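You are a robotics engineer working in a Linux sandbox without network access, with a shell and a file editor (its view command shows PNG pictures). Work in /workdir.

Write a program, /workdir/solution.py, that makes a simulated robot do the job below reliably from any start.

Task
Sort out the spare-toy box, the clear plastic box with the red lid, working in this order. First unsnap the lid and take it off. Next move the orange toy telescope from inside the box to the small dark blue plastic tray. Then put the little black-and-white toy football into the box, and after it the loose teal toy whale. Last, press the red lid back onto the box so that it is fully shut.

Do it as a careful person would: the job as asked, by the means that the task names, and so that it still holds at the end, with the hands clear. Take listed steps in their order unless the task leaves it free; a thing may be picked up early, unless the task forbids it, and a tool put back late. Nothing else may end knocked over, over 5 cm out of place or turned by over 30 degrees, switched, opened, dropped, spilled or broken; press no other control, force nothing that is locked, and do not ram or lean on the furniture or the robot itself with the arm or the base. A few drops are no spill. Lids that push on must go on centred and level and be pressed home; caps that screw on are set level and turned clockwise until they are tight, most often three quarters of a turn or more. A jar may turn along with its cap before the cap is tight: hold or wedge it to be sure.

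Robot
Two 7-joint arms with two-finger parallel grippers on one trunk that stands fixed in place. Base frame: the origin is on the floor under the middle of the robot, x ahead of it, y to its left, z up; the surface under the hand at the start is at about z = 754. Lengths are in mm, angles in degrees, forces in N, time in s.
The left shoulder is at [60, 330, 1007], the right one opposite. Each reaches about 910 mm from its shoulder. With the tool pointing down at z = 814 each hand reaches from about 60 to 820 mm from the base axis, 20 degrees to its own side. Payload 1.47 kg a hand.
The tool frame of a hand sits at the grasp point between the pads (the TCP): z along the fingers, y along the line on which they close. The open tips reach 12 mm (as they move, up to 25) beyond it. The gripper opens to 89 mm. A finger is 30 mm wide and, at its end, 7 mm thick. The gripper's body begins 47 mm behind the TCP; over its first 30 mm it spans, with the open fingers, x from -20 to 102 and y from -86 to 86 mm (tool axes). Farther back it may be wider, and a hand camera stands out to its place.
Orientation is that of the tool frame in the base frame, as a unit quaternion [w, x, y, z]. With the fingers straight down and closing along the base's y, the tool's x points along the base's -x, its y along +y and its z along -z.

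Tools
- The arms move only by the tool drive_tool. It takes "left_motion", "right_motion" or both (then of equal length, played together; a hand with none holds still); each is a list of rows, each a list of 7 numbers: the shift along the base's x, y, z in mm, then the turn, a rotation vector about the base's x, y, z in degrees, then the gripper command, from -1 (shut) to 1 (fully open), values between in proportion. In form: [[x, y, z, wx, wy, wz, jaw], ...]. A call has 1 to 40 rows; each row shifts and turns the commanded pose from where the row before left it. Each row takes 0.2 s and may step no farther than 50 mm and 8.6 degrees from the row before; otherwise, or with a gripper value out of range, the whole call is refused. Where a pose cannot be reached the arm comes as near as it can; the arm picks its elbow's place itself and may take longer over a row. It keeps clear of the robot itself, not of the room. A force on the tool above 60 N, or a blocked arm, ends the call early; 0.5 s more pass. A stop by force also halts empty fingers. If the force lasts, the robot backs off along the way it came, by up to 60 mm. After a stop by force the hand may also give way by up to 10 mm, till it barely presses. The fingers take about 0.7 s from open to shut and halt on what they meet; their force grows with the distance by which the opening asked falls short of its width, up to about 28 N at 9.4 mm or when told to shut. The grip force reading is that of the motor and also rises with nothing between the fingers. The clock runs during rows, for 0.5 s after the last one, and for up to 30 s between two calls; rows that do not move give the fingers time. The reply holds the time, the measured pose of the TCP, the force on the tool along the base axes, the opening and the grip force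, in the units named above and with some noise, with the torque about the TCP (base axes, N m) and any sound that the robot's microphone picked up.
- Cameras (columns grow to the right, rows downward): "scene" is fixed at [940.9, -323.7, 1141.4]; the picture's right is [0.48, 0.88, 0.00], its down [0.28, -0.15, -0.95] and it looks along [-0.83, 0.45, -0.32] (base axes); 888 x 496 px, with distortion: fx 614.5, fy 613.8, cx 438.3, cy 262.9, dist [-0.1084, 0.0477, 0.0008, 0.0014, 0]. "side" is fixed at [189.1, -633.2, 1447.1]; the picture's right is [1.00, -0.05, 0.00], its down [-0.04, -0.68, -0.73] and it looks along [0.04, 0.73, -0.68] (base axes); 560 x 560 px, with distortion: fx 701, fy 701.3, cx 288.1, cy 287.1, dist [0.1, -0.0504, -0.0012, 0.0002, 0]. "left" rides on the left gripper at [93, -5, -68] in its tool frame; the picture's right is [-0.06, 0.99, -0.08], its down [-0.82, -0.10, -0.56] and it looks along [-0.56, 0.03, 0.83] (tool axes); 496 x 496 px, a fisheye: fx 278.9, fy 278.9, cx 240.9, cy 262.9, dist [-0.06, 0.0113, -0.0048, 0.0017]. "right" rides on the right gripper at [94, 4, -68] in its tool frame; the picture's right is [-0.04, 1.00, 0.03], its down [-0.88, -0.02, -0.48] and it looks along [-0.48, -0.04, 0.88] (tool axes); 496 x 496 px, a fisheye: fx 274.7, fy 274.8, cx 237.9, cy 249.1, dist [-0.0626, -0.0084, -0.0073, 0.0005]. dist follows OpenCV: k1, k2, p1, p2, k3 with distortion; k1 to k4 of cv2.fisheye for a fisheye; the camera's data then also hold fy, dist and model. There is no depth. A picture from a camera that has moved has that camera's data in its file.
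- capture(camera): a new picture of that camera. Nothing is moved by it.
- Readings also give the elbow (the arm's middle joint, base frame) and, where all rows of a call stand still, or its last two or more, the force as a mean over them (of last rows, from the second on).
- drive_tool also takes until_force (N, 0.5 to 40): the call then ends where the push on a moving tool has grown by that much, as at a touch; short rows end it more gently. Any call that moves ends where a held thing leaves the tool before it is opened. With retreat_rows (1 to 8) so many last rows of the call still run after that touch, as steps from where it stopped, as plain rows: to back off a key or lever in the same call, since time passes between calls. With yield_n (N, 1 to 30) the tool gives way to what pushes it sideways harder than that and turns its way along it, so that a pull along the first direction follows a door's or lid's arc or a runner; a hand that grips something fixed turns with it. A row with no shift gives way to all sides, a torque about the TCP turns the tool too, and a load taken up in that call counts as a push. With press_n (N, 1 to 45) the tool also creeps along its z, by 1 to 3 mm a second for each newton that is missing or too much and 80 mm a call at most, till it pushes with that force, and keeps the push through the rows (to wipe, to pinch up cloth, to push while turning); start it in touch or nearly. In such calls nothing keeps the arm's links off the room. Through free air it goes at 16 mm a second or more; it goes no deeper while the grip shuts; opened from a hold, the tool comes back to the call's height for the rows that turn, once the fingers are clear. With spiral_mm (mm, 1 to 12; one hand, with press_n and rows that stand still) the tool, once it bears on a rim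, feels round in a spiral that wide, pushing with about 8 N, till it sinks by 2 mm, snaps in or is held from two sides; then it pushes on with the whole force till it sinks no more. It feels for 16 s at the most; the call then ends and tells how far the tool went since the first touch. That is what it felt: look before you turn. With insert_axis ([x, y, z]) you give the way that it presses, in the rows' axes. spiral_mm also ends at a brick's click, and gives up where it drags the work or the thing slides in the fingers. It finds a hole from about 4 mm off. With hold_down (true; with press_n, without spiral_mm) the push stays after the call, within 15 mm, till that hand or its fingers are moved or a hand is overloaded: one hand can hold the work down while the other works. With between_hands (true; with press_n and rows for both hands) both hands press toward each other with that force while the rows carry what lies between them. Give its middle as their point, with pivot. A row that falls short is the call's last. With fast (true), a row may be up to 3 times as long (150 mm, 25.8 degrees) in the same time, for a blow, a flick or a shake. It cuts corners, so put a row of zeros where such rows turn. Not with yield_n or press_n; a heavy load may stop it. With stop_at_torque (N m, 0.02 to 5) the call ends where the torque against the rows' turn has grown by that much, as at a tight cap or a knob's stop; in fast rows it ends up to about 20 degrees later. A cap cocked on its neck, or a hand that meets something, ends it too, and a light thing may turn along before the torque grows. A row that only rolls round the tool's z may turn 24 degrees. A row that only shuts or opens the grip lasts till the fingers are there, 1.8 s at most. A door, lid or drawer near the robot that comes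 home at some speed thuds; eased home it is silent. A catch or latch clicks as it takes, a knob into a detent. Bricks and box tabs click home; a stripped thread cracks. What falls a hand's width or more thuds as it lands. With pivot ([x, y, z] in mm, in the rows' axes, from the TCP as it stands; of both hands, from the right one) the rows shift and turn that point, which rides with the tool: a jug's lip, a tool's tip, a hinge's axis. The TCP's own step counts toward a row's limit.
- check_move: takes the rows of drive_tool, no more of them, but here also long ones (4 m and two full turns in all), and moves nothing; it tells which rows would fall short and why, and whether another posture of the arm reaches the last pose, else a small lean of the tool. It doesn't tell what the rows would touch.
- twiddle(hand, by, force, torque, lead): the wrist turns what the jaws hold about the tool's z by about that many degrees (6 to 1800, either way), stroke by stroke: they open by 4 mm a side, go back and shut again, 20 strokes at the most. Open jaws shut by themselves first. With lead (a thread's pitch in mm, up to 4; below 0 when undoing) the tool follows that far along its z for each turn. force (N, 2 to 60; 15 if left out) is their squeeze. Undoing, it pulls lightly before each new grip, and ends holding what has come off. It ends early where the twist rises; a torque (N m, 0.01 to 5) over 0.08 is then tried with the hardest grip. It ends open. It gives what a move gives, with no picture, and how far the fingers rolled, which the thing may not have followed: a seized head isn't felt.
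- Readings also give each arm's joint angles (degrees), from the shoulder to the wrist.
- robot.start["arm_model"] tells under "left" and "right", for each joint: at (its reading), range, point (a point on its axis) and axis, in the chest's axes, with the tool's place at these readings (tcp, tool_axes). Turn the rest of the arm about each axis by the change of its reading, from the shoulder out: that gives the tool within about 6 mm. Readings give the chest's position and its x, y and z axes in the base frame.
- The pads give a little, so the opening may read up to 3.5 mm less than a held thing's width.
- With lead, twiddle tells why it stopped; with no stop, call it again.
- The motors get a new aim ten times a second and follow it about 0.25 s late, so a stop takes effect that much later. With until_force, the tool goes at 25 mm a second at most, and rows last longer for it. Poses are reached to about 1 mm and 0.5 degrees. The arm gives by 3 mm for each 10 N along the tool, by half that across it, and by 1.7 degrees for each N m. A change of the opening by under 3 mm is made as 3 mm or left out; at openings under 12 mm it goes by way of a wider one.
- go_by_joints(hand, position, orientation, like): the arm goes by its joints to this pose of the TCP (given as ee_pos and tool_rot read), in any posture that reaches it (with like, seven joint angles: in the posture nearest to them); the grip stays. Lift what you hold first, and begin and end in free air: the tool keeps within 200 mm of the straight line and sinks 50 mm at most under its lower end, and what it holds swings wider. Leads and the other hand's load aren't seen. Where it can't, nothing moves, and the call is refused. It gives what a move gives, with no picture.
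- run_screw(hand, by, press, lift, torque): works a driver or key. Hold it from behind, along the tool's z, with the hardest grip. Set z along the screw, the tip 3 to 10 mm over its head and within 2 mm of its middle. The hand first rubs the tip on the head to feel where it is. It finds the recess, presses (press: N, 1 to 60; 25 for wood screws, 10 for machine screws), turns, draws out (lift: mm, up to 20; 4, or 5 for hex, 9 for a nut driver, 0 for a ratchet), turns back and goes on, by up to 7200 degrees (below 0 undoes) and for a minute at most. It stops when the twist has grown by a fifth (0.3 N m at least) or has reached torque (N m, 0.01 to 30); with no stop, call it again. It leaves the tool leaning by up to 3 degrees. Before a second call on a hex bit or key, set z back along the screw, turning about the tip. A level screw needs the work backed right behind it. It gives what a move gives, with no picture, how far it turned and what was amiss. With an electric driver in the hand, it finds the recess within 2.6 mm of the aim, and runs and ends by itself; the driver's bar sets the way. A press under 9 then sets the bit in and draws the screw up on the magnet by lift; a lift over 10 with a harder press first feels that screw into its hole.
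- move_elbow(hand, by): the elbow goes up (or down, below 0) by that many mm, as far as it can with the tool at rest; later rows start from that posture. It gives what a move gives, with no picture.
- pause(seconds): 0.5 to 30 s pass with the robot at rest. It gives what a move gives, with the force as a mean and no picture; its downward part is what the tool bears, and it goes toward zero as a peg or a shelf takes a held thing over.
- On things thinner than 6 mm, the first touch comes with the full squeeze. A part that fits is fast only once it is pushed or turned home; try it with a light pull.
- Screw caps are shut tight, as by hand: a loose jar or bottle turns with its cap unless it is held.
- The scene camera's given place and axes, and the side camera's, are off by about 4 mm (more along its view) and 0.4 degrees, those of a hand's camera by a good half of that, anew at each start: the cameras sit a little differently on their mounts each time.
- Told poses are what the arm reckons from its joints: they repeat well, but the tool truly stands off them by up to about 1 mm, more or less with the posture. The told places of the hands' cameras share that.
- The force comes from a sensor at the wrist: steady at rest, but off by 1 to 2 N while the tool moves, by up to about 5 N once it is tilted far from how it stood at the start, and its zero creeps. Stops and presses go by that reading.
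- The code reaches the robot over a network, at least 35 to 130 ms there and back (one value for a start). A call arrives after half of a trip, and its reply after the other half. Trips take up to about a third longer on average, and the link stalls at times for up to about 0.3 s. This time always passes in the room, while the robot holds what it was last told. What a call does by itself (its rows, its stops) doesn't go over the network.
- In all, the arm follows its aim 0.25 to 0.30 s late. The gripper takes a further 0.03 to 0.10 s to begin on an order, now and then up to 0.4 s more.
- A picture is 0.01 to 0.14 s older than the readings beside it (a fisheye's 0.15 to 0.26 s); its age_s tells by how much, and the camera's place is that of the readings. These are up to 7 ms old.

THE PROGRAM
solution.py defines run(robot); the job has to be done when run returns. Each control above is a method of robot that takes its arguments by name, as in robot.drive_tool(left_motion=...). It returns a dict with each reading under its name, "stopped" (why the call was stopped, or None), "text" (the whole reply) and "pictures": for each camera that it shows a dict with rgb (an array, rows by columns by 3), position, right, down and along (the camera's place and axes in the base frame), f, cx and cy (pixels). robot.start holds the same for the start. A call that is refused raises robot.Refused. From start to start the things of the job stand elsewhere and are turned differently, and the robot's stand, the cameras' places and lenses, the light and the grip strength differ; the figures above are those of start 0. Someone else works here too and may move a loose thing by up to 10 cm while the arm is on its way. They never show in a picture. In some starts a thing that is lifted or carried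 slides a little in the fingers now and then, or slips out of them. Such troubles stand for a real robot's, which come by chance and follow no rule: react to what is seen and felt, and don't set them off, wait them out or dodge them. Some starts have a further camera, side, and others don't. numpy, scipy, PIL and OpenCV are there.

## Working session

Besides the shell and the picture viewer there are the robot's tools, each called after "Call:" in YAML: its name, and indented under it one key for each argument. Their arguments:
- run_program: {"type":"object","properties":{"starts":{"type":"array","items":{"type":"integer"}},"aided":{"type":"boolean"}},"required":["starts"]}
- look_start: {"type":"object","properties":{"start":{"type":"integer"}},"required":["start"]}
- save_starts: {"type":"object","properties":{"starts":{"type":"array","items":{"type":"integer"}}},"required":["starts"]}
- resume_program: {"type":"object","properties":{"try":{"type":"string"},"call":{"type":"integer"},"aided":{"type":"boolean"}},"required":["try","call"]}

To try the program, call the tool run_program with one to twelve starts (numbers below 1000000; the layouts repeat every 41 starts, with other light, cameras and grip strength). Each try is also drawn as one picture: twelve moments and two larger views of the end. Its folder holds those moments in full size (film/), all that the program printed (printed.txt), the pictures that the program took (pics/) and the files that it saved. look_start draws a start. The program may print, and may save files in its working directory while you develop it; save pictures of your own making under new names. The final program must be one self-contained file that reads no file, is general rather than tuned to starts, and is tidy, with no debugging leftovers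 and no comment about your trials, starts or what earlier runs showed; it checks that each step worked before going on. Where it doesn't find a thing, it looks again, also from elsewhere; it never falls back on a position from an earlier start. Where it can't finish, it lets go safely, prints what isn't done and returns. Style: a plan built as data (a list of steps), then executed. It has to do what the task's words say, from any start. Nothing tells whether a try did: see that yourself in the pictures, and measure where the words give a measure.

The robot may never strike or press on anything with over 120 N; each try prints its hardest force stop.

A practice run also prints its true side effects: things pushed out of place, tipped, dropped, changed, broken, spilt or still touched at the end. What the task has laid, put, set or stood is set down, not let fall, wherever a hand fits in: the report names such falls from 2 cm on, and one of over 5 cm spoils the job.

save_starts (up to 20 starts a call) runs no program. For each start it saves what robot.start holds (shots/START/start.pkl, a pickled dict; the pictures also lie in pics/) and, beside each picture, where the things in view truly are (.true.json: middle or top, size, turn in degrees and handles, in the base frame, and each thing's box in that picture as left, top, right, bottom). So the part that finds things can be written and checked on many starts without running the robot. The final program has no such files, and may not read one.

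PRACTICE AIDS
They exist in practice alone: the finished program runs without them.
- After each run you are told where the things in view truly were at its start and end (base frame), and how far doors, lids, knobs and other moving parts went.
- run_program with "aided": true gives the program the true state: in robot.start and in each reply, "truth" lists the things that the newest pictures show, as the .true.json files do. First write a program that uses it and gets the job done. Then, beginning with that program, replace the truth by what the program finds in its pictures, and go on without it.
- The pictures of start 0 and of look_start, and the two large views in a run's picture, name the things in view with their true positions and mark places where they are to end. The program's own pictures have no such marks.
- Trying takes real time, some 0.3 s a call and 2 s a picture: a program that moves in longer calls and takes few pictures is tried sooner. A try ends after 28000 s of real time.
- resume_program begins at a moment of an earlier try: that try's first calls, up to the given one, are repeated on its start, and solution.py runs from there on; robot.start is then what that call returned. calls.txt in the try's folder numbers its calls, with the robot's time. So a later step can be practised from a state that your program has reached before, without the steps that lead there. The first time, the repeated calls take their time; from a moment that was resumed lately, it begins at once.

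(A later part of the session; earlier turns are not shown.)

```bash
cd /workdir/dev && cat p4_job.py
```

```text
# --------------------------------------------------------------------------------------- job

FINDERS = {"lid": (lid_candidates, 2.0), "box": (box_candidates, 2.0),
           "tray": (tray_candidates, 1.0), "telescope": (telescope_candidates, 1.0),
           "football": (football_candidates, 1.0), "whale": (whale_candidates, 1.0)}
TOYS = ("telescope", "football", "whale")
CONTAINERS = ("box", "tray")
WORKSPACE = ((500.0, 0.0), (380.0, 600.0))      # its middle and half its size
LOOKOUTS = [("left", 430, 260, 90), ("right", 430, -140, -90), ("left", 400, 200, 180),
            ("right", 480, -150, 180), ("right", 330, -60, -90), ("right", 480, 60, -90)]
LOOKOUT_HEIGHT = 310.0
HINT, SURE = 0.25, 0.55                         # scores of a sight worth a closer look, or a grip
RIM_OFFSET = (LID_SIZE[1] - LID_RIM) / 2        # from the lid's middle to the pinch
PINCH_OPENING = LID_RIM + 10.0
UNSNAP_SPOT = -40.0                             # along the lid: over the hand that holds the box
TOY_MARGIN = 10.0                               # between a toy and each open finger
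HOLD_TILT = 68.0


def rim_pose(lid, up, along=0.0):
    """The left hand over the rim of the lid's left side."""
    return Pose(lid.point(along, RIM_OFFSET, up), lid.heading + 180, lid.tilt)


def pinched_lid(pose, along=0.0):
    """Where the lid is when a hand at this pose pinches its rim."""
    rim = Thing(pose.tip, wrap(pose.heading - 180), LID_SIZE, tilt=pose.tilt)
    return replace(rim, centre=rim.point(-along, -RIM_OFFSET, LID_RECESS))


def holding_pose(box, along, across, z):
    """The right hand, nearly level and with its camera up, pointing at the box's near end."""
    return Pose(at_height(box.point(along, across), z), box.heading + 180,
                HOLD_TILT * direction(box.heading - 90))


class Job:
    """What is known of the table and the things on it, and the actions that the plan calls."""

    def __init__(self, robot):
        self.robot = robot
        self.sounds = []
        readings = dict(robot.start)
        self.arms = {side: Arm(robot, side, readings, self.sounds) for side in ("left", "right")}
        self.left, self.right = self.arms.values()
        self.table = TABLE_GUESS
        self.survey_views = []
        self.map = None
        self.things = {}
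        self.held = {}
        self.view = None
        self.box_home = None
        self.box_held_at = None
        self.lid_shut = True
        self.pinch_spot = 0.0
        self.attempt = 0

    def perform(self, step):
        """Tries a step till it has worked, starting afresh from empty hands after a setback."""
        for self.attempt in range(step.attempts):
            try:
                self.let_go()
                step.action(self, *step.arguments)
                return True
            except (Setback, self.robot.Refused) as setback:
                print(f"{step.title}: {setback}")
        return False

    # ---- moving about

    def travel(self, arm, goal, opening=None):
        """Goes to a pose over the things on the table, turning where the camera has room."""
        level = self.table + TRAVEL_HEIGHT
        if arm.aim.tip[2] < level - 5 and level_distance(arm.aim.tip, goal.tip) > 10:
            arm.move(arm.aim.raised_to(level), step=20.0)
        end = goal.raised_to(max(goal.tip[2], level))
        route = [end]
        if self.map and self.swept_clutter(arm, route) > 0.2:
            rolls = np.clip(arm.present_roll, -170, 170), arm.roll(end)
            spots = [arm.aim.toward(end, share).tip - (back, 0, 0)
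                     for share in (0, 0.5, 1) for back in (0, 100)]
            detours = [[arm.over(spot, heading_of(arm.shoulder - spot) + roll) for roll in rolls]
                       + [end] for spot in spots if arm.radius(spot) > 220]
            route = min([route] + detours, key=lambda route: self.swept_clutter(arm, route)
                        + 0.03 * len(arm.path(route, 45.0)))
        arm.move(*route, opening=opening, step=30.0 if arm in self.held else 45.0)
        if goal.tip[2] < end.tip[2]:
            arm.move(goal, step=5.0, until_force=4)

    def swept_clutter(self, arm, route):
        return sum(self.camera_clutter(pose) for pose in arm.path(route, 45.0)
                   if pose.tip[2] < self.table + 220)

    def camera_clutter(self, pose):
        return self.map.clutter_share(patch(pose.tip, pose.heading, (-150, -60), (-45, 45), 15.0))

    def rest(self, arm):
        tip = np.array([300.0, arm.sign * 450.0, self.table + 270.0])
        if np.linalg.norm(arm.aim.tip - tip) > 20:
            self.travel(arm, Pose(tip, heading_of(arm.shoulder - tip)))

    def engage(self, arm):
        """Leaves the room over the table to one arm."""
        self.rest(self.left if arm is self.right else self.right)

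    def crowding(self, points, names, margin):
        """How deep the points reach into the named things and a margin round them."""
        return sum(max(margin - self.things[name].gap(points).min(), 0)
                   for name in names if name in self.things)

    def best_heading(self, arm, tip, wanted, slack, obstacles=()):
        """A heading near the wanted line that suits the wrist and has room for the hand."""
        around = [name for name in obstacles if name in CONTAINERS and self.things[name].gap(tip) < 0]
        beside = [name for name in obstacles if name not in around]

        def cost(heading):
            pose = Pose(tip, heading)
            roll = arm.roll(pose)
            fingers = patch(tip, heading, (-16, 16), (-32, 32))
            knuckles = patch(tip, heading, (-16, 16), (-52, 52))
            squeeze = (self.crowding(fingers, beside, 6)
                       + 0.5 * self.crowding(knuckles, {"box"} & set(beside), 3)
                       + sum(max(self.things[name].gap(fingers).max() + 14, 0) for name in around))
            return ((wrap(heading - wanted, 180) / slack) ** 2 + 0.4 * squeeze
                    + 8 * self.camera_clutter(pose) + 10 * max(abs(roll) - 150, 0)
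                    + abs(roll - arm.present_roll) / 300)

        return min(wanted + np.arange(0, 360, 7.5), key=cost)

    def free_place(self, name, thing, preferred):
        """The place nearest to the preferred one where a thing can lie on the bare table."""
        half = np.array(thing.size) / 2 + 12
        others = [other for other in self.things if other != name]

        def cost(centre):
            area = patch(centre, thing.heading, (-half[0], half[0]), (-half[1], half[1]), 10.0)
            return (level_distance(centre, preferred) + 1500 * (1 - self.map.bare_share(area))
                    + 20 * self.crowding(area, others, 25)
                    + 100 * self.camera_clutter(rim_pose(replace(thing, centre=centre), 0)))

        return min([preferred, *patch(preferred, thing.heading, (-150, 150), (-300, 150), 20.0)],
                   key=cost)

    def let_go(self):
        """Sets down whatever the hands hold, and lifts them clear."""
        self.listen()
        if self.held.get(self.left) == "lid" and self.lid_shut:
            self.release(self.left)
        for arm, name in list(self.held.items()):
            if name == "box":
                continue
            if arm.opening < 5:
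                self.note_loss(arm)
            elif name == "lid":
                self.set_lid_aside()
            else:
                self.set_toy_aside(arm, name)
        if self.held.get(self.right) == "box":
            self.release_box()

    def note_loss(self, arm):
        """What has slipped out of a hand is to be sought under that hand."""
        name = self.held.pop(arm)
        if name == "lid":
            self.things[name] = pinched_lid(arm.pose, self.pinch_spot)
        else:
            self.things[name].centre = arm.pose.tip

    def release(self, arm):
        arm.set_jaws(arm.opening + 11)
        self.held.pop(arm, None)
        arm.move(arm.aim.raised_to(max(self.table + TRAVEL_HEIGHT, arm.aim.tip[2] + 25)), step=20.0)

    def withdraw(self):
        for arm in self.arms.values():
            self.rest(arm)

    # ---- looking

    def survey(self):
        """Corrects the cameras, maps the bare table and finds the things on it."""
        views = [arm.look() for arm in self.arms.values()]
        for side, x, y, heading in LOOKOUTS[:3]:
            arm = self.arms[side]
            arm.move(Pose(np.array([x, y, self.table + LOOKOUT_HEIGHT]), heading))
            views.append(arm.look())
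        self.survey_views = views
        self.table = self.calibrate(10.0)
        self.map = TableMap(views, Grid(*WORKSPACE, 2.0), self.table)
        for name in ("lid", "tray", "whale", "football"):
            if self.spot(name, views, *WORKSPACE, HINT):
                self.map.exempt(self.things[name])

    def calibrate(self, table_doubt):
        return calibrate(self.survey_views, [arm.mount for arm in self.arms.values()],
                         Grid(*WORKSPACE, 2.0), self.table, table_doubt)

    def spot(self, name, views, middle, half_size, least_score=SURE):
        """The likeliest sight of a thing in a region, if any; it stands free, not in clutter."""
        finder, step = FINDERS[name]
        best = None
        for view in views:
            for thing in finder(view, Grid(middle, half_size, step), self.table):
                reach = thing.size[0] / 2 + 40
                ground = patch(thing.centre, 0.0, (-reach, reach), (-reach, reach))
                if name not in TOYS:
                    ground = ground[thing.gap(ground) > 20]
                thing.score *= ((1 - self.map.clutter_share(ground))
                                * ramp(self.map.bare_share(ground), 0.1, 0.4))
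                if thing.score > (best.score if best else least_score):
                    best = thing
        if best:
            self.things[name] = best
        return best

    def search(self, arm, name):
        """Looks for a thing all over the table, from one lookout after another."""
        best_score = HINT
        for side, x, y, heading in sorted(LOOKOUTS, key=lambda lookout: lookout[0] != arm.side):
            scout = self.arms[side]
            self.engage(scout)
            self.travel(scout, Pose(np.array([x, y, self.table + LOOKOUT_HEIGHT]), heading))
            if self.spot(name, [scout.look()], *WORKSPACE, best_score):
                best_score = self.things[name].score
            if best_score > SURE:
                break
        if best_score == HINT:
            raise Setback(f"the {name} is nowhere in sight")
        self.engage(arm)

    def locate(self, arm, name, viewpoint, opening=None):
        """Looks at a thing from close by, and follows it if it is not where it was last seen."""
        self.engage(arm)
        for _ in range(5):
            if name not in self.things:
                self.search(arm, name)
            expected = self.things[name]
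            self.travel(arm, viewpoint(expected), opening)
            self.view = arm.look()
            found = self.spot(name, [self.view], expected.centre, 130 + expected.size[0] / 2, HINT)
            if found and level_distance(found.centre, expected.centre) > 20:
                continue
            if found and found.score > SURE - 0.05 * self.attempt:
                return found
            del self.things[name]
        raise Setback(f"the {name} cannot be made out from close by")

    def locate_lid(self):
        return self.locate(self.left, "lid", self.overview, PINCH_OPENING)

    def overview(self, thing):
        """The left hand with its camera straight over the lid or the box."""
        tip = thing.centre - 50 * direction(thing.heading) + 80 * UP
        return self.left.over(tip, thing.heading + 180)

    def locate_container(self, arm, name):
        def viewpoint(container):
            past = 40.0 if name == "box" else 58.0
            return self.peering_pose(arm, container, self.heading_in(arm, name), past)

        return self.locate(arm, name, viewpoint)

    def peering_pose(self, arm, thing, heading, past=40.0):
        """The hand a little past a thing, so that its camera looks down on it steeply."""
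        tip = at_height(thing.centre + past * direction(heading), self.table + TRAVEL_HEIGHT)
        return arm.over(tip, heading)

    def heading_in(self, arm, name):
        """The jaws open along the box, which is too narrow for them, but across the tray."""
        container = self.things[name]
        if name == "box":
            return self.best_heading(arm, container.centre, container.heading + 90, 3.0)
        return self.best_heading(arm, container.centre, container.heading, 20.0)

    def lies_in(self, name, container):
        return (container in self.things
                and self.things[container].gap(self.things[name].centre) < -3)

    # ---- the lid

    def take_off_lid(self):
        lid = self.locate_lid()
        if self.lid_shut:
            for name in ("tray", "whale", "football"):
                self.spot(name, [self.view], lid.centre, 250)
            self.pinch(replace(lid, tilt=np.zeros(3)), UNSNAP_SPOT)
            self.steady_box()
            self.unsnap()
        elif self.lies_aside(lid):
            return
        else:
            self.pinch(lid)
        self.let_go()
        if not self.lies_aside(self.locate_lid()):
            raise Setback("the lid does not lie beside the box")

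    def lies_aside(self, lid):
        return lid.centre[2] < self.table + 35 and np.linalg.norm(lid.tilt) < 10

    def pinch(self, lid, along=0.0):
        """Takes the lid by its rim: one finger in the recess, the other on the skirt."""
        self.travel(self.left, rim_pose(lid, 20, along), PINCH_OPENING)
        leeway = (0.01, 0.01) if self.lid_shut else (0.3, 0.3)
        seen = fit_lid(self.left.look(), lid, leeway)
        if seen.score < 0.55 or np.linalg.norm(seen.centre - lid.centre) > 6:
            raise Setback("the lid is not where it was")
        lid = self.things["lid"] = seen
        grip = rim_pose(lid, -LID_RECESS, along)
        self.left.move(grip.shifted(12 * UP), step=10.0)
        if abs(self.left.touch_down(grip.tip[2], force=2.0, beyond=10.0)) > 8:
            raise Setback("the fingers missed the lid's recess")
        self.left.move(self.left.aim.shifted(-0.7 * UP))
        if abs(self.left.set_jaws(0) - LID_RIM) > 4:
            self.release(self.left)
            raise Setback("the fingers missed the lid's rim")
        self.held[self.left], self.pinch_spot = "lid", along

    def steady_box(self):
        """Brings the box, pinched by its lid, to where the right hand can hold it, and holds it."""
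        lid = pinched_lid(self.left.pose, self.pinch_spot)
        self.table = lid.centre[2] - SHUT_HEIGHT
        self.calibrate(0.5)
        box = Thing(at_height(lid.centre, self.table + BOX_HEIGHT), lid.heading, BOX_SIZE)
        self.things["box"] = box
        self.box_home = self.box_home or box
        self.box_held_at = self.holding_place()
        self.slide_box(self.box_held_at)
        self.hold_box()

    def unsnap(self):
        """Pulls up the pinched rim till the lid pops off and no longer tugs at the hand."""
        start = self.left.aim
        for lift in (12, 18, 24):
            self.left.move(start.shifted(lift * UP), step=1.3, until_force=40)
            self.listen()
            if not self.lid_shut or self.left.reading("contact_force")[2] > -1.5:
                self.lid_shut = False
                return
        self.left.move(start, step=3.0)
        raise Setback("the lid did not come off")

    def listen(self):
        """Keeps track of the lid by its sounds: it pops off and snaps home."""
        for sound in self.sounds:
            self.lid_shut = {"pop": False, "snap": True}.get(sound, self.lid_shut)
        self.sounds.clear()

    def holding_place(self):
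        """The nearest place for the box at which the right hand has room to hold it."""
        box = self.things["box"]
        others = ("tray", "whale", "football")
        caution = 12.0 * self.attempt

        def cost(place):
            effort = level_distance(place.centre, box.centre) + 2 * abs(place.heading - box.heading)
            lane = patch(place.centre, place.heading, (-225, -30), (-65, 65), 12.0)
            body = patch(place.centre, place.heading, (-80, 80), (-45, 45), 12.0)
            wrist = [place.point(along) for along in (-260, -320, -380)]
            faults = (self.right.radius(place.centre) - UPRIGHT_REACH + 30,
                      self.right.radius(wrist[1]) - 590 + caution,
                      135 + caution - min(map(self.left.radius, wrist)),
                      -25 - place.heading, place.heading - 45)
            return (effort + 10 * np.clip(faults, 0, None).sum()
                    + 10 * self.crowding(np.vstack([lane, body]), others, 6)
                    + 500 * (1 - self.map.bare_share(body)))

        shifts = itertools.product((-105, -75, -50, -30, -15, 0, 15, 30, 60, 100), repeat=2)
        return min((replace(box, centre=box.centre + (*shift, 0), heading=box.heading + swing)
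                    for shift in shifts for swing in (-24, -16, -8, 0, 8, 16, 28, 45)), key=cost)

    def slide_box(self, place):
        """Slides the box over the table by the pinched lid."""
        box = self.things["box"]
        if level_distance(place.centre, box.centre) + abs(place.heading - box.heading) > 1:
            goal = rim_pose(place, 0, self.pinch_spot).raised_to(self.left.aim.tip[2])
            stages = [self.left.aim.toward(goal, share) for share in np.linspace(0.1, 1, 10)]
            self.left.move(*stages, step=6.0)
            self.things.update(box=place, lid=pinched_lid(self.left.aim, self.pinch_spot))

    def hold_box(self):
        box, high, low = self.things["box"], self.table + 100, self.table + 15
        beside = holding_pose(box, -90, -160, high)
        self.travel(self.right, replace(beside, tilt=np.zeros(3)), FULL_OPENING)
        self.held[self.right] = "box"
        self.right.move(beside, holding_pose(box, -88, 0, high), step=30.0)
        self.right.move(holding_pose(box, -88, 0, low), step=5.0, until_force=5)
        self.right.move(holding_pose(box, -35, 0, low), step=5.0, until_force=6)
        if abs(self.right.set_jaws(0) - BOX_SIZE[1] + 10) > 8:
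            raise Setback("the right hand has no hold of the box")

    def release_box(self):
        box, high = self.things["box"], self.table + 100
        beside = holding_pose(box, -90, -160, high)
        self.right.set_jaws(FULL_OPENING)
        if self.right.aim.tip[2] < high - 10:
            self.right.move(holding_pose(box, -90, 0, self.right.aim.tip[2] + 3), step=15.0)
            self.right.move(holding_pose(box, -90, 0, high), step=30.0)
        self.right.move(beside, replace(beside, tilt=np.zeros(3)))
        del self.held[self.right]

    def lift_lid(self):
        """Lifts the pinched lid till its tab clears the box, and levels it."""
        start = self.left.aim
        level = max(self.table + SHUT_HEIGHT + 26, start.tip[2])
        self.left.move(start.raised_to(min(start.tip[2] + 15, level)),
                       Pose(at_height(start.tip, level), start.heading), step=12.0)

    def set_lid_aside(self):
        self.lift_lid()
        box, lid = self.things["box"], pinched_lid(self.left.aim, self.pinch_spot)
        lid.heading = box.heading
        lid.centre = at_height(self.free_place("lid", lid, box.point(0, 135)), lid.centre[2])
        self.left.move(rim_pose(lid, -LID_RECESS, self.pinch_spot), step=25.0)
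        lid.centre[2] = self.table + LID_HEIGHT + LID_TAB
        self.things["lid"] = lid
        self.left.touch_down(lid.centre[2] - LID_RECESS, beyond=14.0)
        self.release(self.left)

    def shut_box(self):
        if not (self.attempt and self.lid_is_seated()):
            self.put_on_lid()
        self.return_box()
        self.press_lid()

    def put_on_lid(self):
        if not self.lies_aside(self.things["lid"]):
            self.take_off_lid()
        box = self.locate(self.left, "box", self.overview, PINCH_OPENING)
        seat = Thing(at_height(box.centre, self.table + SHUT_HEIGHT + 1), box.heading, LID_SIZE)
        self.pinch(self.locate_lid())
        self.lift_lid()
        self.left.move(rim_pose(seat, 23), step=25.0)
        self.hook_lid(seat)
        self.things["lid"] = pinched_lid(self.left.aim)
        self.release(self.left)
        if not self.lid_is_seated():
            raise Setback("the lid does not sit on the box")

    def hook_lid(self, seat):
        """Hooks the lid's pinched side over the box, which lines the two up, and swings it down."""
        hand = self.left.pose
        lid = pinched_lid(hand)
        seen = fit_lid(self.left.look(), lid, (0.01, 5.0))
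        if seen.score < 0.55:
            raise Setback("the lid has shifted in the fingers")
        lid = replace(lid, centre=lid.point((seen.centre - lid.centre) @ lid.axes[:, 0]),
                      tilt=seen.tilt)
        hinge = seat.point(0, BOX_SIZE[1] / 2, -LID_HEIGHT)

        def stage(lean, *offset):
            swing = turn(-lean * seat.axes[:, 0])
            centre = hinge + swing @ (seat.centre - hinge) + seat.axes @ offset
            carry = swing @ seat.axes @ lid.axes.T
            return Pose.of_tool(centre + carry @ (hand.tcp - lid.centre), carry @ hand.axes)

        self.left.move(stage(8, -3, 6, 24), step=10.0)
        self.left.move(stage(8, -3, 6, 10), stage(8, 0, 6, 8.5), stage(8, 0, 6, 5),
                       stage(8, 0, -3, 5), step=1.8, until_force=4)
        closing = [stage(lean, 0, lean / 8 - 4, 3 + lean / 4) for lean in range(7, -1, -1)]
        sinking = [stage(0, 0, -4, up) for up in range(2, -7, -1)]
        if not self.left.feel(closing + sinking, 3.0):
            raise Setback("the lid missed the box")
        if self.left.pose.tip[2] > stage(0, 0, 0, 4.5).tip[2]:
            raise Setback("the lid caught on the rim of the box")

    def lid_is_seated(self):
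        lid = self.locate_lid()
        return (abs(lid.centre[2] - self.table - SHUT_HEIGHT) < 10
                and np.linalg.norm(lid.tilt) < 4 and abs(self.touch_lid()) < 3)

    def touch_lid(self, along=0.0):
        """Puts the shut fingers on the lid; gives how far over its shut height it stands."""
        lid = self.things["lid"]
        spot = at_height(lid.point(along), self.table + SHUT_HEIGHT - LID_RECESS)
        if np.linalg.norm(self.left.aim.tip - spot) > 5:
            self.travel(self.left, Pose(spot + 22 * UP, lid.heading + 180), 0)
            self.left.touch_down(spot[2] + 1)
        return self.left.pose.tip[2] - spot[2]

    def return_box(self):
        """Slides the box back, if it had to be moved far to be held and its place is free."""
        home, lid = self.box_home, self.things["lid"]
        far = level_distance(lid.centre, home.centre) > 28 or abs(lid.heading - home.heading) > 18
        still_there = level_distance(lid.centre, self.box_held_at.centre) < 30
        free = not self.crowding(patch(home.centre, home.heading, (-75, 75), (-38, 38)), ["tray"], 0)
        if far and still_there and free:
            self.things["box"] = replace(lid, size=BOX_SIZE)
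            self.pinch(replace(lid, tilt=np.zeros(3)))
            self.slide_box(home)
            self.release(self.left)
            self.locate_lid()

    def press_lid(self):
        """Presses the lid till it is heard to snap home."""
        for along, force in ((0, 40), (-30, 45), (30, 45), (0, 45)):
            if abs(self.touch_lid(along)) > 3:
                raise Setback("the lid does not sit level")
            self.left.drive([self.left.aim] * 10, press_n=force)
            self.left.drive(self.left.path([self.left.aim.shifted(45 * UP)], 8.0))
            self.listen()
            if self.lid_shut:
                return
        raise Setback("the lid did not snap home")

    # ---- the toys

    def move_toy(self, name, container):
        if name == "telescope" and not self.attempt:
            box = self.things["box"]
            self.things[name] = replace(box, heading=box.heading + 90)
        for sought in (name, container):
            if sought not in self.things:
                self.search(self.right, sought)
        ends = self.things[name].centre, self.things[container].centre
        reaches = [max(map(arm.radius, ends)) for arm in (self.left, self.right)]
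        arm = self.right if reaches[1] < max(reaches[0], UPRIGHT_REACH) else self.left
        self.locate_toy(arm, name)
        if not self.lies_in(name, container):
            self.pick(arm, name)
            self.put(arm, name, container)
        self.locate_container(arm, container)
        self.spot(name, [self.view], self.things[container].centre, 130)
        if not self.lies_in(name, container):
            raise Setback(f"the {name} is not in the {container}")

    def grip_heading(self, arm, name):
        toy = self.things[name]
        slack = 300.0 if name == "football" else 12.0
        obstacles = [other for other in self.things if other != name]
        return self.best_heading(arm, toy.centre + toy.bulk, toy.heading, slack, obstacles)

    def locate_toy(self, arm, name):
        def viewpoint(toy):
            return self.peering_pose(arm, toy, self.grip_heading(arm, name))

        toy = self.locate(arm, name, viewpoint, 4 * TOY_MARGIN)
        if "box" in self.things and self.things["box"].gap(toy.centre) < 100:
            self.spot("box", [self.view], toy.centre, 160)

    def pick(self, arm, name):
        toy = self.things[name]
        floor = self.table + FLOOR_HEIGHT * any(self.lies_in(name, c) for c in CONTAINERS)
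        tip = at_height(toy.centre + toy.bulk, self.table + BOX_HEIGHT + 12)
        arm.move(arm.over(tip, self.grip_heading(arm, name)), opening=toy.size[1] + 2 * TOY_MARGIN)
        if arm.touch_down(floor) > 6:
            arm.move(arm.aim.raised_to(self.table + TRAVEL_HEIGHT), step=20.0)
            raise Setback(f"the fingers did not get down beside the {name}")
        arm.move(arm.aim.shifted((TIP_REACH - finger_reach(arm.opening)) * UP))
        if arm.set_jaws(0) < 7:
            self.release(arm)
            raise Setback(f"the fingers missed the {name}")
        self.held[arm] = name
        arm.move(arm.aim.raised_to(self.table + TRAVEL_HEIGHT), step=15.0)

    def put(self, arm, name, container):
        for _ in range(3):
            place = self.locate_container(arm, container)
            inmates = [toy for toy in TOYS if toy != name and toy in self.things
                       and self.lies_in(toy, container)]
            for toy in inmates:
                self.spot(toy, [self.view], place.centre, 90)
            spots = [place.point(along) for along in ((-30, 30) if container == "box" else (0,))]
            spot = min(spots, key=lambda spot: self.crowding(spot[None], inmates, 60))
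            tip = at_height(spot, self.table + BOX_HEIGHT + 12)
            arm.move(arm.over(tip, self.heading_in(arm, container)))
            if arm.touch_down(self.table + FLOOR_HEIGHT + 1.5) < 7:
                self.things[name] = replace(self.things[name], centre=arm.aim.tip)
                self.release(arm)
                return
            arm.move(arm.aim.raised_to(self.table + TRAVEL_HEIGHT), step=15.0)
        raise Setback(f"there is no room for the {name} in the {container}")

    def set_toy_aside(self, arm, name):
        toy = self.things[name]
        toy.centre = self.free_place(name, replace(toy, size=(70.0, 70.0)), toy.centre)
        heading = self.best_heading(arm, toy.centre, 0.0, 300.0)
        self.travel(arm, arm.over(at_height(toy.centre, self.table + TRAVEL_HEIGHT), heading))
        arm.touch_down(self.table + 1.5)
        self.release(arm)


# -------------------------------------------------------------------------------------- plan

@dataclass(frozen=True)
class Step:
    title: str
    action: Callable
    arguments: tuple = ()
    attempts: int = 6


PLAN = [
    Step("look over the table", Job.survey, attempts=2),
    Step("unsnap the lid and take it off", Job.take_off_lid),
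    Step("move the telescope to the tray", Job.move_toy, ("telescope", "tray")),
    Step("put the football into the box", Job.move_toy, ("football", "box")),
    Step("put the whale into the box", Job.move_toy, ("whale", "box")),
    Step("press the lid back onto the box", Job.shut_box),
]
FINISH = Step("take the hands clear", Job.withdraw, attempts=3)


def run(robot):
    job = Job(robot)
    undone = list(itertools.dropwhile(job.perform, PLAN))
    if not job.perform(FINISH):
        undone.append(FINISH)
    for step in undone:
        print(f"Not done: {step.title}")
```

```bash
cd /workdir/dev && cat p2_find.py; cat p9_log.py; cat mk; cat mkres.py; cat x1.py
```

```text
# ---------------------------------------------------------------------------- finding things

def paleness(colours):
    """Rises from the red table to the milky plastic of the box."""
    return colours[..., 1:2] + 0.3 * colours[..., 2:3] - 0.8 * colours[..., 0:1]


def tint(colours):
    """The colours with little weight on their white part, so that highlights hardly count."""
    return colours @ np.array([[1.0, 0.0, 0.3], [-1.0, 2.0, 0.0], [0.0, -2.0, 0.0]], np.float32)


def search_outline(view, grid, z, size, corner, clear):
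    """The best place for the level outline of the clear box, or else of the plain red lid."""
    colours, seen = view.sample(grid.points(z))
    colours = blur(colours, 0.8)
    seen = ndimage.binary_erosion(seen, iterations=2)
    slope_x, slope_y = np.gradient((paleness if clear else tint)(colours), axis=(0, 1))
    edges = []
    for cos, sin, _ in map(direction, np.arange(0, 360, 15)):
        outward = slope_x * cos + slope_y * sin
        across = -outward[..., 0] if clear else np.linalg.norm(outward, axis=2)
        along = np.linalg.norm(slope_y * cos - slope_x * sin, axis=2)
        edges.append((across - along) / (np.abs(across) + along + 4) * seen)
    roughness = blur(np.sqrt((slope_x ** 2 + slope_y ** 2).sum(axis=2)), 1.5)
    plain_red = seen * (colours[..., 0] > 1.1 * colours[..., 1]) / (1 + (roughness / 4) ** 2)

    pad = int(max(size) / grid.step)
    edges = [np.pad(edge.astype(np.float32), pad) for edge in edges]
    plain_red = np.pad(plain_red, pad)

    def shifted(raster, offset):
        i, j = np.rint(offset[:2] / grid.step).astype(int) + pad
        return raster[i:i + grid.shape[0], j:j + grid.shape[1]]

    points, normals = rounded_outline(size, corner, 10.0)
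    best = None
    for heading in np.arange(-90.0, 90.0, 3.0):
        axes = turn(UP * heading)
        score = sum(shifted(edges[round((heading + heading_of(normal)) / 15) % 24], axes @ point)
                    for point, normal in zip(points, normals)) / len(points)
        if not clear:
            inside = patch(np.zeros(3), heading, (-55, 55), (-20, 20), 25.0)
            score *= 0.4 + 0.6 * sum(shifted(plain_red, point) for point in inside) / len(inside)
        cell = np.unravel_index(score.argmax(), score.shape)
        if best is None or score[cell] > best.score:
            best = Thing(grid.place(cell, z), heading, size, float(score[cell]))
    return best


def fit_outline(view, thing, corner, clear, tilt_doubts=(0.01, 0.01)):
    """Fits an outline to the edges in a view, with leeway to tilt about its long and short axes.

    The score of the result is the share of the outline in sight that lies on an edge.
    """
    upper, lower = (1.0, 4.0) if clear else (3.0, LID_HEIGHT)
    outline, normals = rounded_outline(thing.size, corner, 3.0)
    doubts = np.array([30.0, 30.0, 30.0, 30.0, *tilt_doubts])

    def moved(change):
        return replace(thing, centre=thing.centre + change[:3], heading=thing.heading + change[3],
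                       tilt=thing.tilt + turn(UP * thing.heading)[:, :2] @ change[4:])

    def misses(change, silhouette, planes):
        pose = moved(change)
        return ((pose.centre + silhouette @ pose.axes.T - view.origin) * planes).sum(axis=1)

    def misfit(change, silhouette, planes):
        miss = misses(change, silhouette, planes) / 0.6
        return np.r_[np.sign(miss) * np.sqrt(np.log1p(miss ** 2)), change / doubts]

    change = np.zeros(6)
    for search in (7.0, 4.0, 3.0, 3.0):
        pose = moved(change)
        facing = (((view.origin - pose.centre) @ pose.axes - outline) * normals).sum(axis=1) > 0
        silhouette = outline - np.outer(np.where(facing, lower, upper), UP)
        points, outward = pose.centre + silhouette @ pose.axes.T, normals @ pose.axes.T
        offsets = np.arange(-search, search + 0.1, 0.25)
        colours, seen = view.sample(points[:, None] + offsets[:, None] * outward[:, None])
        slope = ndimage.gaussian_filter1d(colours, 2.0, axis=1, order=1, mode="nearest")
        strength = -paleness(slope)[..., 0] if clear else np.linalg.norm(tint(slope), axis=2)
        strength = ndimage.uniform_filter1d(np.sqrt(strength.clip(0)), 5, axis=0, mode="wrap")
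        found = offsets[(strength * (1 - 0.3 * (offsets / search) ** 2)).argmax(axis=1)]
        planes = np.cross(points + found[:, None] * outward - view.origin,
                          np.cross(pose.axes[:, 2], outward))
        planes /= np.linalg.norm(planes, axis=1, keepdims=True)
        in_sight = seen.all(axis=1)
        evidence = (silhouette[in_sight], planes[in_sight])
        change = least_squares(misfit, change, x_scale=doubts, args=evidence).x
    on_edge = np.abs(misses(change, *evidence)) < 0.7
    return replace(moved(change), score=on_edge.sum() / max(len(on_edge), 0.7 * len(outline)))


def blobs(mask, grid, z, areas):
    """The connected parts of a mask with an area in a range, each with its cells."""
    labels, _ = ndimage.label(mask)
    for label, window in enumerate(ndimage.find_objects(labels), 1):
        cells = np.argwhere(labels[window] == label) + [part.start for part in window]
        if areas[0] < len(cells) * grid.step ** 2 < areas[1]:
            middle, sides, angle = cv2.minAreaRect(cells.astype(np.float32))
            heading = wrap(angle if sides[0] >= sides[1] else angle + 90, 180)
            size = tuple((side + 1) * grid.step for side in sorted(sides, reverse=True))
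            yield Thing(grid.place(middle, z), heading, size), cells


def blue_shades(view, grid, z):
    """Where a view is strongly bluish, and the hue there: 0 for pure blue, 1 for cyan."""
    colours, seen = view.sample(grid.points(z))
    red, green, blue = np.moveaxis(blur(colours, 0.7), -1, 0)
    return seen & (blue > 1.35 * red + 15), (green - red) / np.maximum(blue - red, 1)


def closeness(value, ideal, tolerance):
    return float(np.exp(-0.5 * ((value - ideal) / tolerance) ** 2))


def ramp(value, nothing, full):
    return float(np.clip((value - nothing) / (full - nothing), 0, 1))


def lid_candidates(view, grid, table):
    """Plain red outlines, at the height of the box or lying lower."""
    for height in (SHUT_HEIGHT, LID_HEIGHT + LID_TAB / 2):
        rough = search_outline(view, grid, table + height - 3, LID_SIZE, LID_CORNER, clear=False)
        lid = fit_lid(view, replace(rough, centre=rough.centre + 3 * UP))
        yield replace(lid, score=ramp(lid.score, 0.55, 1.0) * ramp(rough.score, 0.12, 0.4))


def fit_lid(view, lid, tilt_doubts=(5.0, 5.0)):
    return fit_outline(view, lid, LID_CORNER, False, tilt_doubts)


def box_candidates(view, grid, table):
    """The milky rim of the open box."""
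    rough = search_outline(view, grid, table + BOX_HEIGHT, BOX_SIZE, BOX_CORNER, clear=True)
    box = fit_outline(view, rough, BOX_CORNER, clear=True)
    yield replace(box, score=ramp(box.score, 0.6, 0.95) * ramp(rough.score, 0.25, 0.5))


def tray_candidates(view, grid, table):
    """Deep blue, filled rectangles."""
    z = table + TRAY_HEIGHT
    bluish, hue = blue_shades(view, grid, z)
    mask = ndimage.binary_fill_holes(bluish & (hue < 0.55)).astype(np.uint8)
    mask = cv2.morphologyEx(mask, cv2.MORPH_OPEN, grid.disc(12))
    for tray, cells in blobs(mask, grid, z, (6000, 20000)):
        filled = len(cells) * grid.step ** 2 / np.prod(tray.size)
        yield replace(tray, score=closeness(filled, 1, 0.15) * closeness(tray.size[0], 140, 28)
                      * closeness(tray.size[1], 84, 20))


def whale_candidates(view, grid, table):
    """Teal patches of the whale's size; the grip is at the thickest part."""
    z = table + 8
    bluish, hue = blue_shades(view, grid, z)
    mask = ndimage.binary_fill_holes(bluish & (hue > 0.5) & (hue < 1.1))
    depth = ndimage.distance_transform_edt(mask)
    for whale, cells in blobs(mask, grid, z, (150, 1100)):
        index = tuple(cells.T)
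        body = grid.place(np.average(cells, axis=0, weights=depth[index] ** 3), z)
        long_axis = np.linalg.eigh(np.cov(cells.T))[1][:, 1]
        score = (closeness(np.median(hue[index]), 0.76, 0.16) * closeness(whale.size[0], 39, 10)
                 * closeness(depth[index].max() * grid.step, 8.5, 2.5))
        yield Thing(whale.centre, heading_of(long_axis), (39.0, 25.0), score,
                    bulk=body - whale.centre)


def football_candidates(view, grid, table):
    """Small white discs with dark spots."""
    diameter = 17.0
    z = table + diameter / 2 + 1
    colours, seen = view.sample(grid.points(z))
    red, green, blue = np.moveaxis(colours, -1, 0)
    white = np.minimum(np.minimum(green, blue), 1.2 * red) - 0.7 * (red - green).clip(0)
    white = white.clip(1) * seen
    coolness = green / (red + 1)
    filled = cv2.morphologyEx(white, cv2.MORPH_CLOSE, grid.disc(9))
    solid = cv2.morphologyEx(filled, cv2.MORPH_OPEN, grid.disc(9))
    ground = cv2.morphologyEx(filled, cv2.MORPH_OPEN, grid.disc(27))
    standout = blur((solid - ground) / (solid + 20), 3 / grid.step)
    peaks = (standout > 0.1) & (standout == cv2.dilate(standout, grid.disc(diameter)))
    for cell in np.argwhere(peaks):
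        around = patch(grid.place(cell, z), 0, (-13, 13), (-13, 13), grid.step)
        level = grid.read(filled, around)
        inside = around[level > (solid[tuple(cell)] + ground[tuple(cell)]) / 2]
        if len(inside) < 20:
            continue
        centre = inside.mean(axis=0)
        narrow, wide = 4 * np.sqrt(np.linalg.eigvalsh(np.cov(inside[:, :2].T)).clip(0))
        core = around[np.linalg.norm(around - centre, axis=1) < 6.5]
        shades = grid.read(white, core)
        dark, median, bright = np.percentile(shades, (4, 60, 90))
        hue = np.median(grid.read(coolness, core)[shades >= median])
        ring = centre + diameter * np.array([direction(a) for a in range(0, 360, 10)])
        outside = np.percentile(grid.read(filled, ring), 75)
        score = (closeness(narrow, 16, 3.5) * closeness(wide, 18, 5)
                 * ramp(dark / (bright + 1), 1.0, 0.55) * ramp(outside / (median + 1), 1.0, 0.7)
                 * ramp(hue, 0.8, 0.95) * ramp(hue, 1.8, 1.5) * ramp(bright, 50, 100)
                 * grid.read(seen, ring).mean() ** 2)
        yield Thing(centre, 0.0, (diameter, diameter), float(score))


def telescope_candidates(view, grid, table):
    """Orange bars with a green band; the grip is on the barrel beside the band."""
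    z = table + FLOOR_HEIGHT + 10
    colours, seen = view.sample(grid.points(z))
    red, green, blue = np.moveaxis(blur(colours, 0.7), -1, 0)
    orange = seen * (red > 1.05 * green) * ((green - blue) / (green + 20)).clip(0)
    banded = seen & (green > 1.15 * red + 5) & (green > 1.1 * blue)
    for band, _ in blobs(banded, grid, z, (50, 450)):
        around = patch(band.centre, 0, (-14, 14), (-14, 14), grid.step)
        level = np.percentile(grid.read(orange, around), 85)
        close = np.linalg.norm(grid.points(z) - band.centre, axis=2) < 48
        mask = (close & (banded | (orange > max(0.6 * level, 0.1)))).astype(np.uint8)
        mask = cv2.morphologyEx(mask, cv2.MORPH_CLOSE, grid.disc(5))

        def bar_fit(pose):
            heading, shift = pose
            middle = band.centre + shift * direction(heading)
            inner = patch(middle, heading, (-32, 32), (-5, 5), 2.0)
            flanks = patch(middle, heading, (-30, 30), (-15, 15), 2.0)[[*range(32), *range(-32, 0)]]
            return grid.read(mask, inner).mean() - 0.5 * grid.read(mask, flanks).mean()

        poses = np.array(list(itertools.product(np.arange(-90, 90, 4.0), np.arange(-9, 10, 1.5))))
        fits = np.array([bar_fit(pose) for pose in poses])
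        best = poses[fits.argmax()]
        alike = (fits > fits.max() - 0.04) & (np.abs(poses[:, 0] - best[0]) < 20)
        heading, shift = poses[alike].mean(axis=0)
        yield Thing(band.centre + shift * direction(heading), heading, (66.0, 21.0),
                    float(fits.max()), bulk=6.0 * np.sign(shift) * direction(heading))




# ==== development logging ====
import builtins as _b, pickle as _pk, traceback as _tb, sys as _sys
np.set_printoptions(precision=1, suppress=True, linewidth=250)
_T = {}; _V = []; _N = [0]
_NAMES = {'lid': 'lid', 'box': 'spare toy box', 'tray': 'toy tray', 'telescope': 'toy telescope', 'football': 'toy football', 'whale': 'toy whale'}
def _log(*a):
    with open('log.txt', 'a') as f: _b.print(*a, file=f)
def print(*a):
    _log('!!!!', *a); _b.print(*[str(x)[:130] for x in a])
def _who():
    f = _sys._getframe(); o = []
    while f:
        if f.f_code.co_name in vars(Job) and f.f_code.co_name != 'perform': o.append(f.f_code.co_name)
        f = f.f_back
    return '<'.join(o[:2])
_take = Arm.take_in
def _take_in(s, r):
    _take(s, r); _N[0] += 1
    tr = r.get('truth') or []
    if isinstance(tr, dict): tr = tr.get('things', [])
    for t in tr:
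        if t['name'] in _NAMES.values():
            t = dict(t); t['c'] = np.array(t.get('centre', t.get('top')), float); o = _T.get(t['name'])
            if o is None or np.linalg.norm(o['c'] - t['c']) > 2.5 or abs(o.get('tilt', 0) - t.get('tilt', 0)) > 1.5 and t['name'] == 'lid':
                _log('      TRUTH', t['name'], t['c'], t['yaw'], t.get('tilt'), t.get('foot_top_z'))
            _T[t['name']] = t
    if not r.get('pictures'):
        ex = [l[:110] for l in r['text'].split('\n') if not l.startswith(('left_', 'right_', 'chest', 'time_s', 'left joints', 'right joints', 'stopped in')) and l]
        st = r['stopped'] or ''
        _log(_N[0], r['time_s'], _who(), s.side[0].upper(), s.pose.tip, f'h{s.pose.heading:.0f} F', s.reading('contact_force'), f'w{s.opening} q', np.rint(s.reading('joint angles')).astype(int), 'TOUCH' if 'force on the tool changed' in st else st[:90], *ex)
Arm.take_in = _take_in
_look = Arm.look
def _look2(s):
    v = _look(s); v.n = _N[0]
    _V.append(dict(n=_N[0], who=_who(), side=s.side, tcp=v.tcp, axes=v.tool_axes, w=s.opening, mount=s.mount.copy(), table=_J[0].table, truth=dict(_T), things=_pk.loads(_pk.dumps({k: vars(t) for k, t in _J[0].things.items()}))))
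    _log(_N[0], 'LOOK #%d' % (len(_V) - 1), s.side)
    return v
Arm.look = _look2
def _err(name, t):
    o = f'{name} {t.centre} h{t.heading:.1f} tilt{t.tilt[:2]} s{t.score:.2f}'
    T = _T.get(_NAMES[name])
    if T: o += f" ERR {t.centre[:2] - T['c'][:2]} {wrap(t.heading - T['yaw'], 180):.1f}"
    return o
_spot = Job.spot
def _spot2(s, name, *a):
    t = _spot(s, name, *a); _log('      spot', _err(name, t) if t else name + ' NONE'); return t
Job.spot = _spot2
_fit = fit_lid
def fit_lid(view, lid, *a):
    t = _fit(view, lid, *a)
    if a: _log('      fit', _err('lid', t), 'moved', t.centre - lid.centre)
    return t
_J = []
_perform = Job.perform
def _perform2(s, step):
    _J[:] = [s]; _log('==== ', step.title)
    try: return _perform(s, step)
    except Exception: _log(_tb.format_exc()); raise
    finally:
        _log('     table', round(s.table, 1), 'mounts', s.left.mount, s.right.mount)
        _pk.dump(dict(views=_V, map=s.map and {k: np.packbits(v) for k, v in vars(s.map).items() if k != 'grid'}), open('views.pkl', 'wb'))
Job.perform = _perform2
#!/bin/bash
cd /workdir/dev
cat p1_head.py <(echo) p2_find.py p3_arm.py p4_job.py > full.py
if [ "$1" = clean ]; then cp full.py ../solution.py; else cat full.py p9_log.py $@ > ../solution.py; fi
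python3 -c "import sys; sys.dont_write_bytecode=True; sys.path.insert(0,'..'); import solution"; wc -l full.py
# usage: mkres.py script.py RUNDIR:VIEW ...   -> solution.py with embedded states, keyed by order
import sys,pickle,base64,zlib,subprocess,re,numpy as np
from common import load
st=[]
for a in sys.argv[2:]:
    r,i=a.split(':'); D=pickle.load(open(f'../runs/{r}/views.pkl','rb')); m=D['views'][int(i)]; print(a,'resume at call',m['n'])
    st.append(dict(m=m,map=D['map'],key=a))
open('res.py','w').write('''
import base64,zlib
_ST=_pk.loads(zlib.decompress(base64.b64decode(%r)))
def restore(robot):
    e=min(_ST,key=lambda e:np.linalg.norm(e['m']['tcp']-robot.start[e['m']['side']+'_ee_pos'])); m=e['m']
    if 'arm_model' not in robot.start: robot.start['arm_model']={'left':{'point':[[60,330,0]]},'right':{'point':[[60,-330,0]]}}
    J=Job(robot); _J[:]=[J]; J.table=m['table']; J.things={k:Thing(**v) for k,v in m['things'].items()}; _T.update(m['truth'])
    J.arms[m['side']].mount[:]=m['mount']; J.key=e['key']
    J.map=TableMap.__new__(TableMap); J.map.grid=Grid(*WORKSPACE,2.)
    for k,v in e['map'].items(): setattr(J.map,k,np.unpackbits(v)[:np.prod(J.map.grid.shape)].reshape(J.map.grid.shape)>0)
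    J.calibrate=lambda *a:J.table
    return J
def tr(*N):
    for n in N or ('box','lid'):
        t=_T[_NAMES[n]]; _log('      T',n,t['c'],t['yaw'],t.get('tilt'),t.get('foot_top_z'))
'''%base64.b64encode(zlib.compress(pickle.dumps(st)))+open(sys.argv[1]).read())
subprocess.run(['./mk','res.py'])
def run(robot):
    J=restore(robot); {'012_start20':unsnap,'012_start12':hook,'012_start6':whale}[J.key.split(':')[0]](J)
def unsnap(J):
    L,R=J.left,J.right
    lid=J.locate_lid(); lid=replace(lid,tilt=np.zeros(3))
    J.pinch(lid); lid=pinched_lid(L.pose); J.table=lid.centre[2]-SHUT_HEIGHT
    J.things['box']=Thing(at_height(lid.centre,J.table+BOX_HEIGHT),lid.heading,BOX_SIZE)
    J.slide_box(J.holding_place()); u=direction(J.things['box'].heading); g=L.aim
    L.set_jaws(22); L.move(g.shifted(12*UP)); L.move(g.shifted(12*UP-40*u)); L.touch_down(g.tip[2],2.); L.move(L.aim.shifted(-.7*UP)); L.set_jaws(0)
    try: J.hold_box()
    finally: J.robot.capture(camera='scene'); R.look()
    for i in range(16):
        st=L.drive(L.path([L.aim.shifted(1.5*UP)],1.))
        _log('    TL',L.reading('torque')*100,'FR',R.reading('contact_force'),R.reading('torque')*100,R.opening,R.reading('grip_force'),L.reading('grip_force')); tr('box')
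        if st or 'pop' in J.sounds: break
    J.robot.capture(camera='scene'); L.look()
def hook(J):
    L=J.left; J.lid_shut=False; J.held[L]='lid'; box=J.things['box']
    seat=Thing(at_height(box.centre,J.table+SHUT_HEIGHT+1),box.heading,LID_SIZE)
    for du,dv,da in [(0,0,0),(1.5,1.5,0),(-1.5,-1.5,0),(0,0,1.5),(0,2.5,0),(0,-1,-1.5)]:
        _log('CASE',du,dv,da)
        s=replace(seat,centre=seat.point(du,dv),heading=seat.heading+da); u=direction(s.heading); hinge=s.point(-81,0,-8.5)
        def at(th,back,up):
            t=-th*direction(s.heading+90)
            return rim_pose(replace(s,centre=hinge+turn(t)@(s.centre-hinge)-back*u+up*UP,tilt=t),-LID_RECESS)
        L.move(at(8,7,24),step=10)
        L.feel(L.path([at(8,7,12)],4)+[at(8,7,z) for z in np.arange(10.5,4.4,-1.5)],1.5); _log('   T',L.reading('torque')*100); tr()
        L.drive(L.path([at(8,-2,4.5)],1.5)); tr()
        L.feel([at(th,-2+.5*(8-th)/8,2+2.5*th/8) for th in np.arange(7,-.1,-1)]+[at(0,-1.5,z) for z in np.arange(1,-6,-1.)],2.5); _log('   T',L.reading('torque')*100,'proud',L.pose.tip[2]-J.table-64); tr()
        ok=L.pose.tip[2]-J.table-64<3
        if ok:
            l=pinched_lid(L.pose); seat=replace(seat,centre=at_height(l.centre,seat.centre[2]),heading=l.heading)
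        L.move(L.aim.raised_to(J.table+92),step=8)
def whale(J):
    R=J.right; J.lid_shut=False
    for rel,along,lat,op,up in [(90,7,2,38,1),(90,7,-3,38,1),(82,7,-3,38,0),(90,7,2,38,0),(98,4,-3,38,.5),(5,1,-3,54,2.5),(-8,3,-3,54,2.5),(15,-1,-3,54,2.5)]:
        R.look(); t=_T['toy whale']; _log('CASE',rel,along,lat,up); h=t['yaw']+rel
        if abs(R.roll(Pose(t['c'],h)))>100: h+=180
        p=Pose(at_height(t['c']+along*direction(t['yaw']+90)+lat*direction(t['yaw']),J.table+22),h)
        R.move(p,opening=op); R.touch_down(J.table,beyond=9)
        if up: R.move(R.aim.shifted(up*UP))
        R.set_jaws(0); tr('whale')
        if R.drive(R.path([p,p.shifted((0,-60,0)),p],30)): continue
        tr('whale'); R.touch_down(J.table+1); R.set_jaws(R.opening+12); R.move(p.shifted(15*UP))
```

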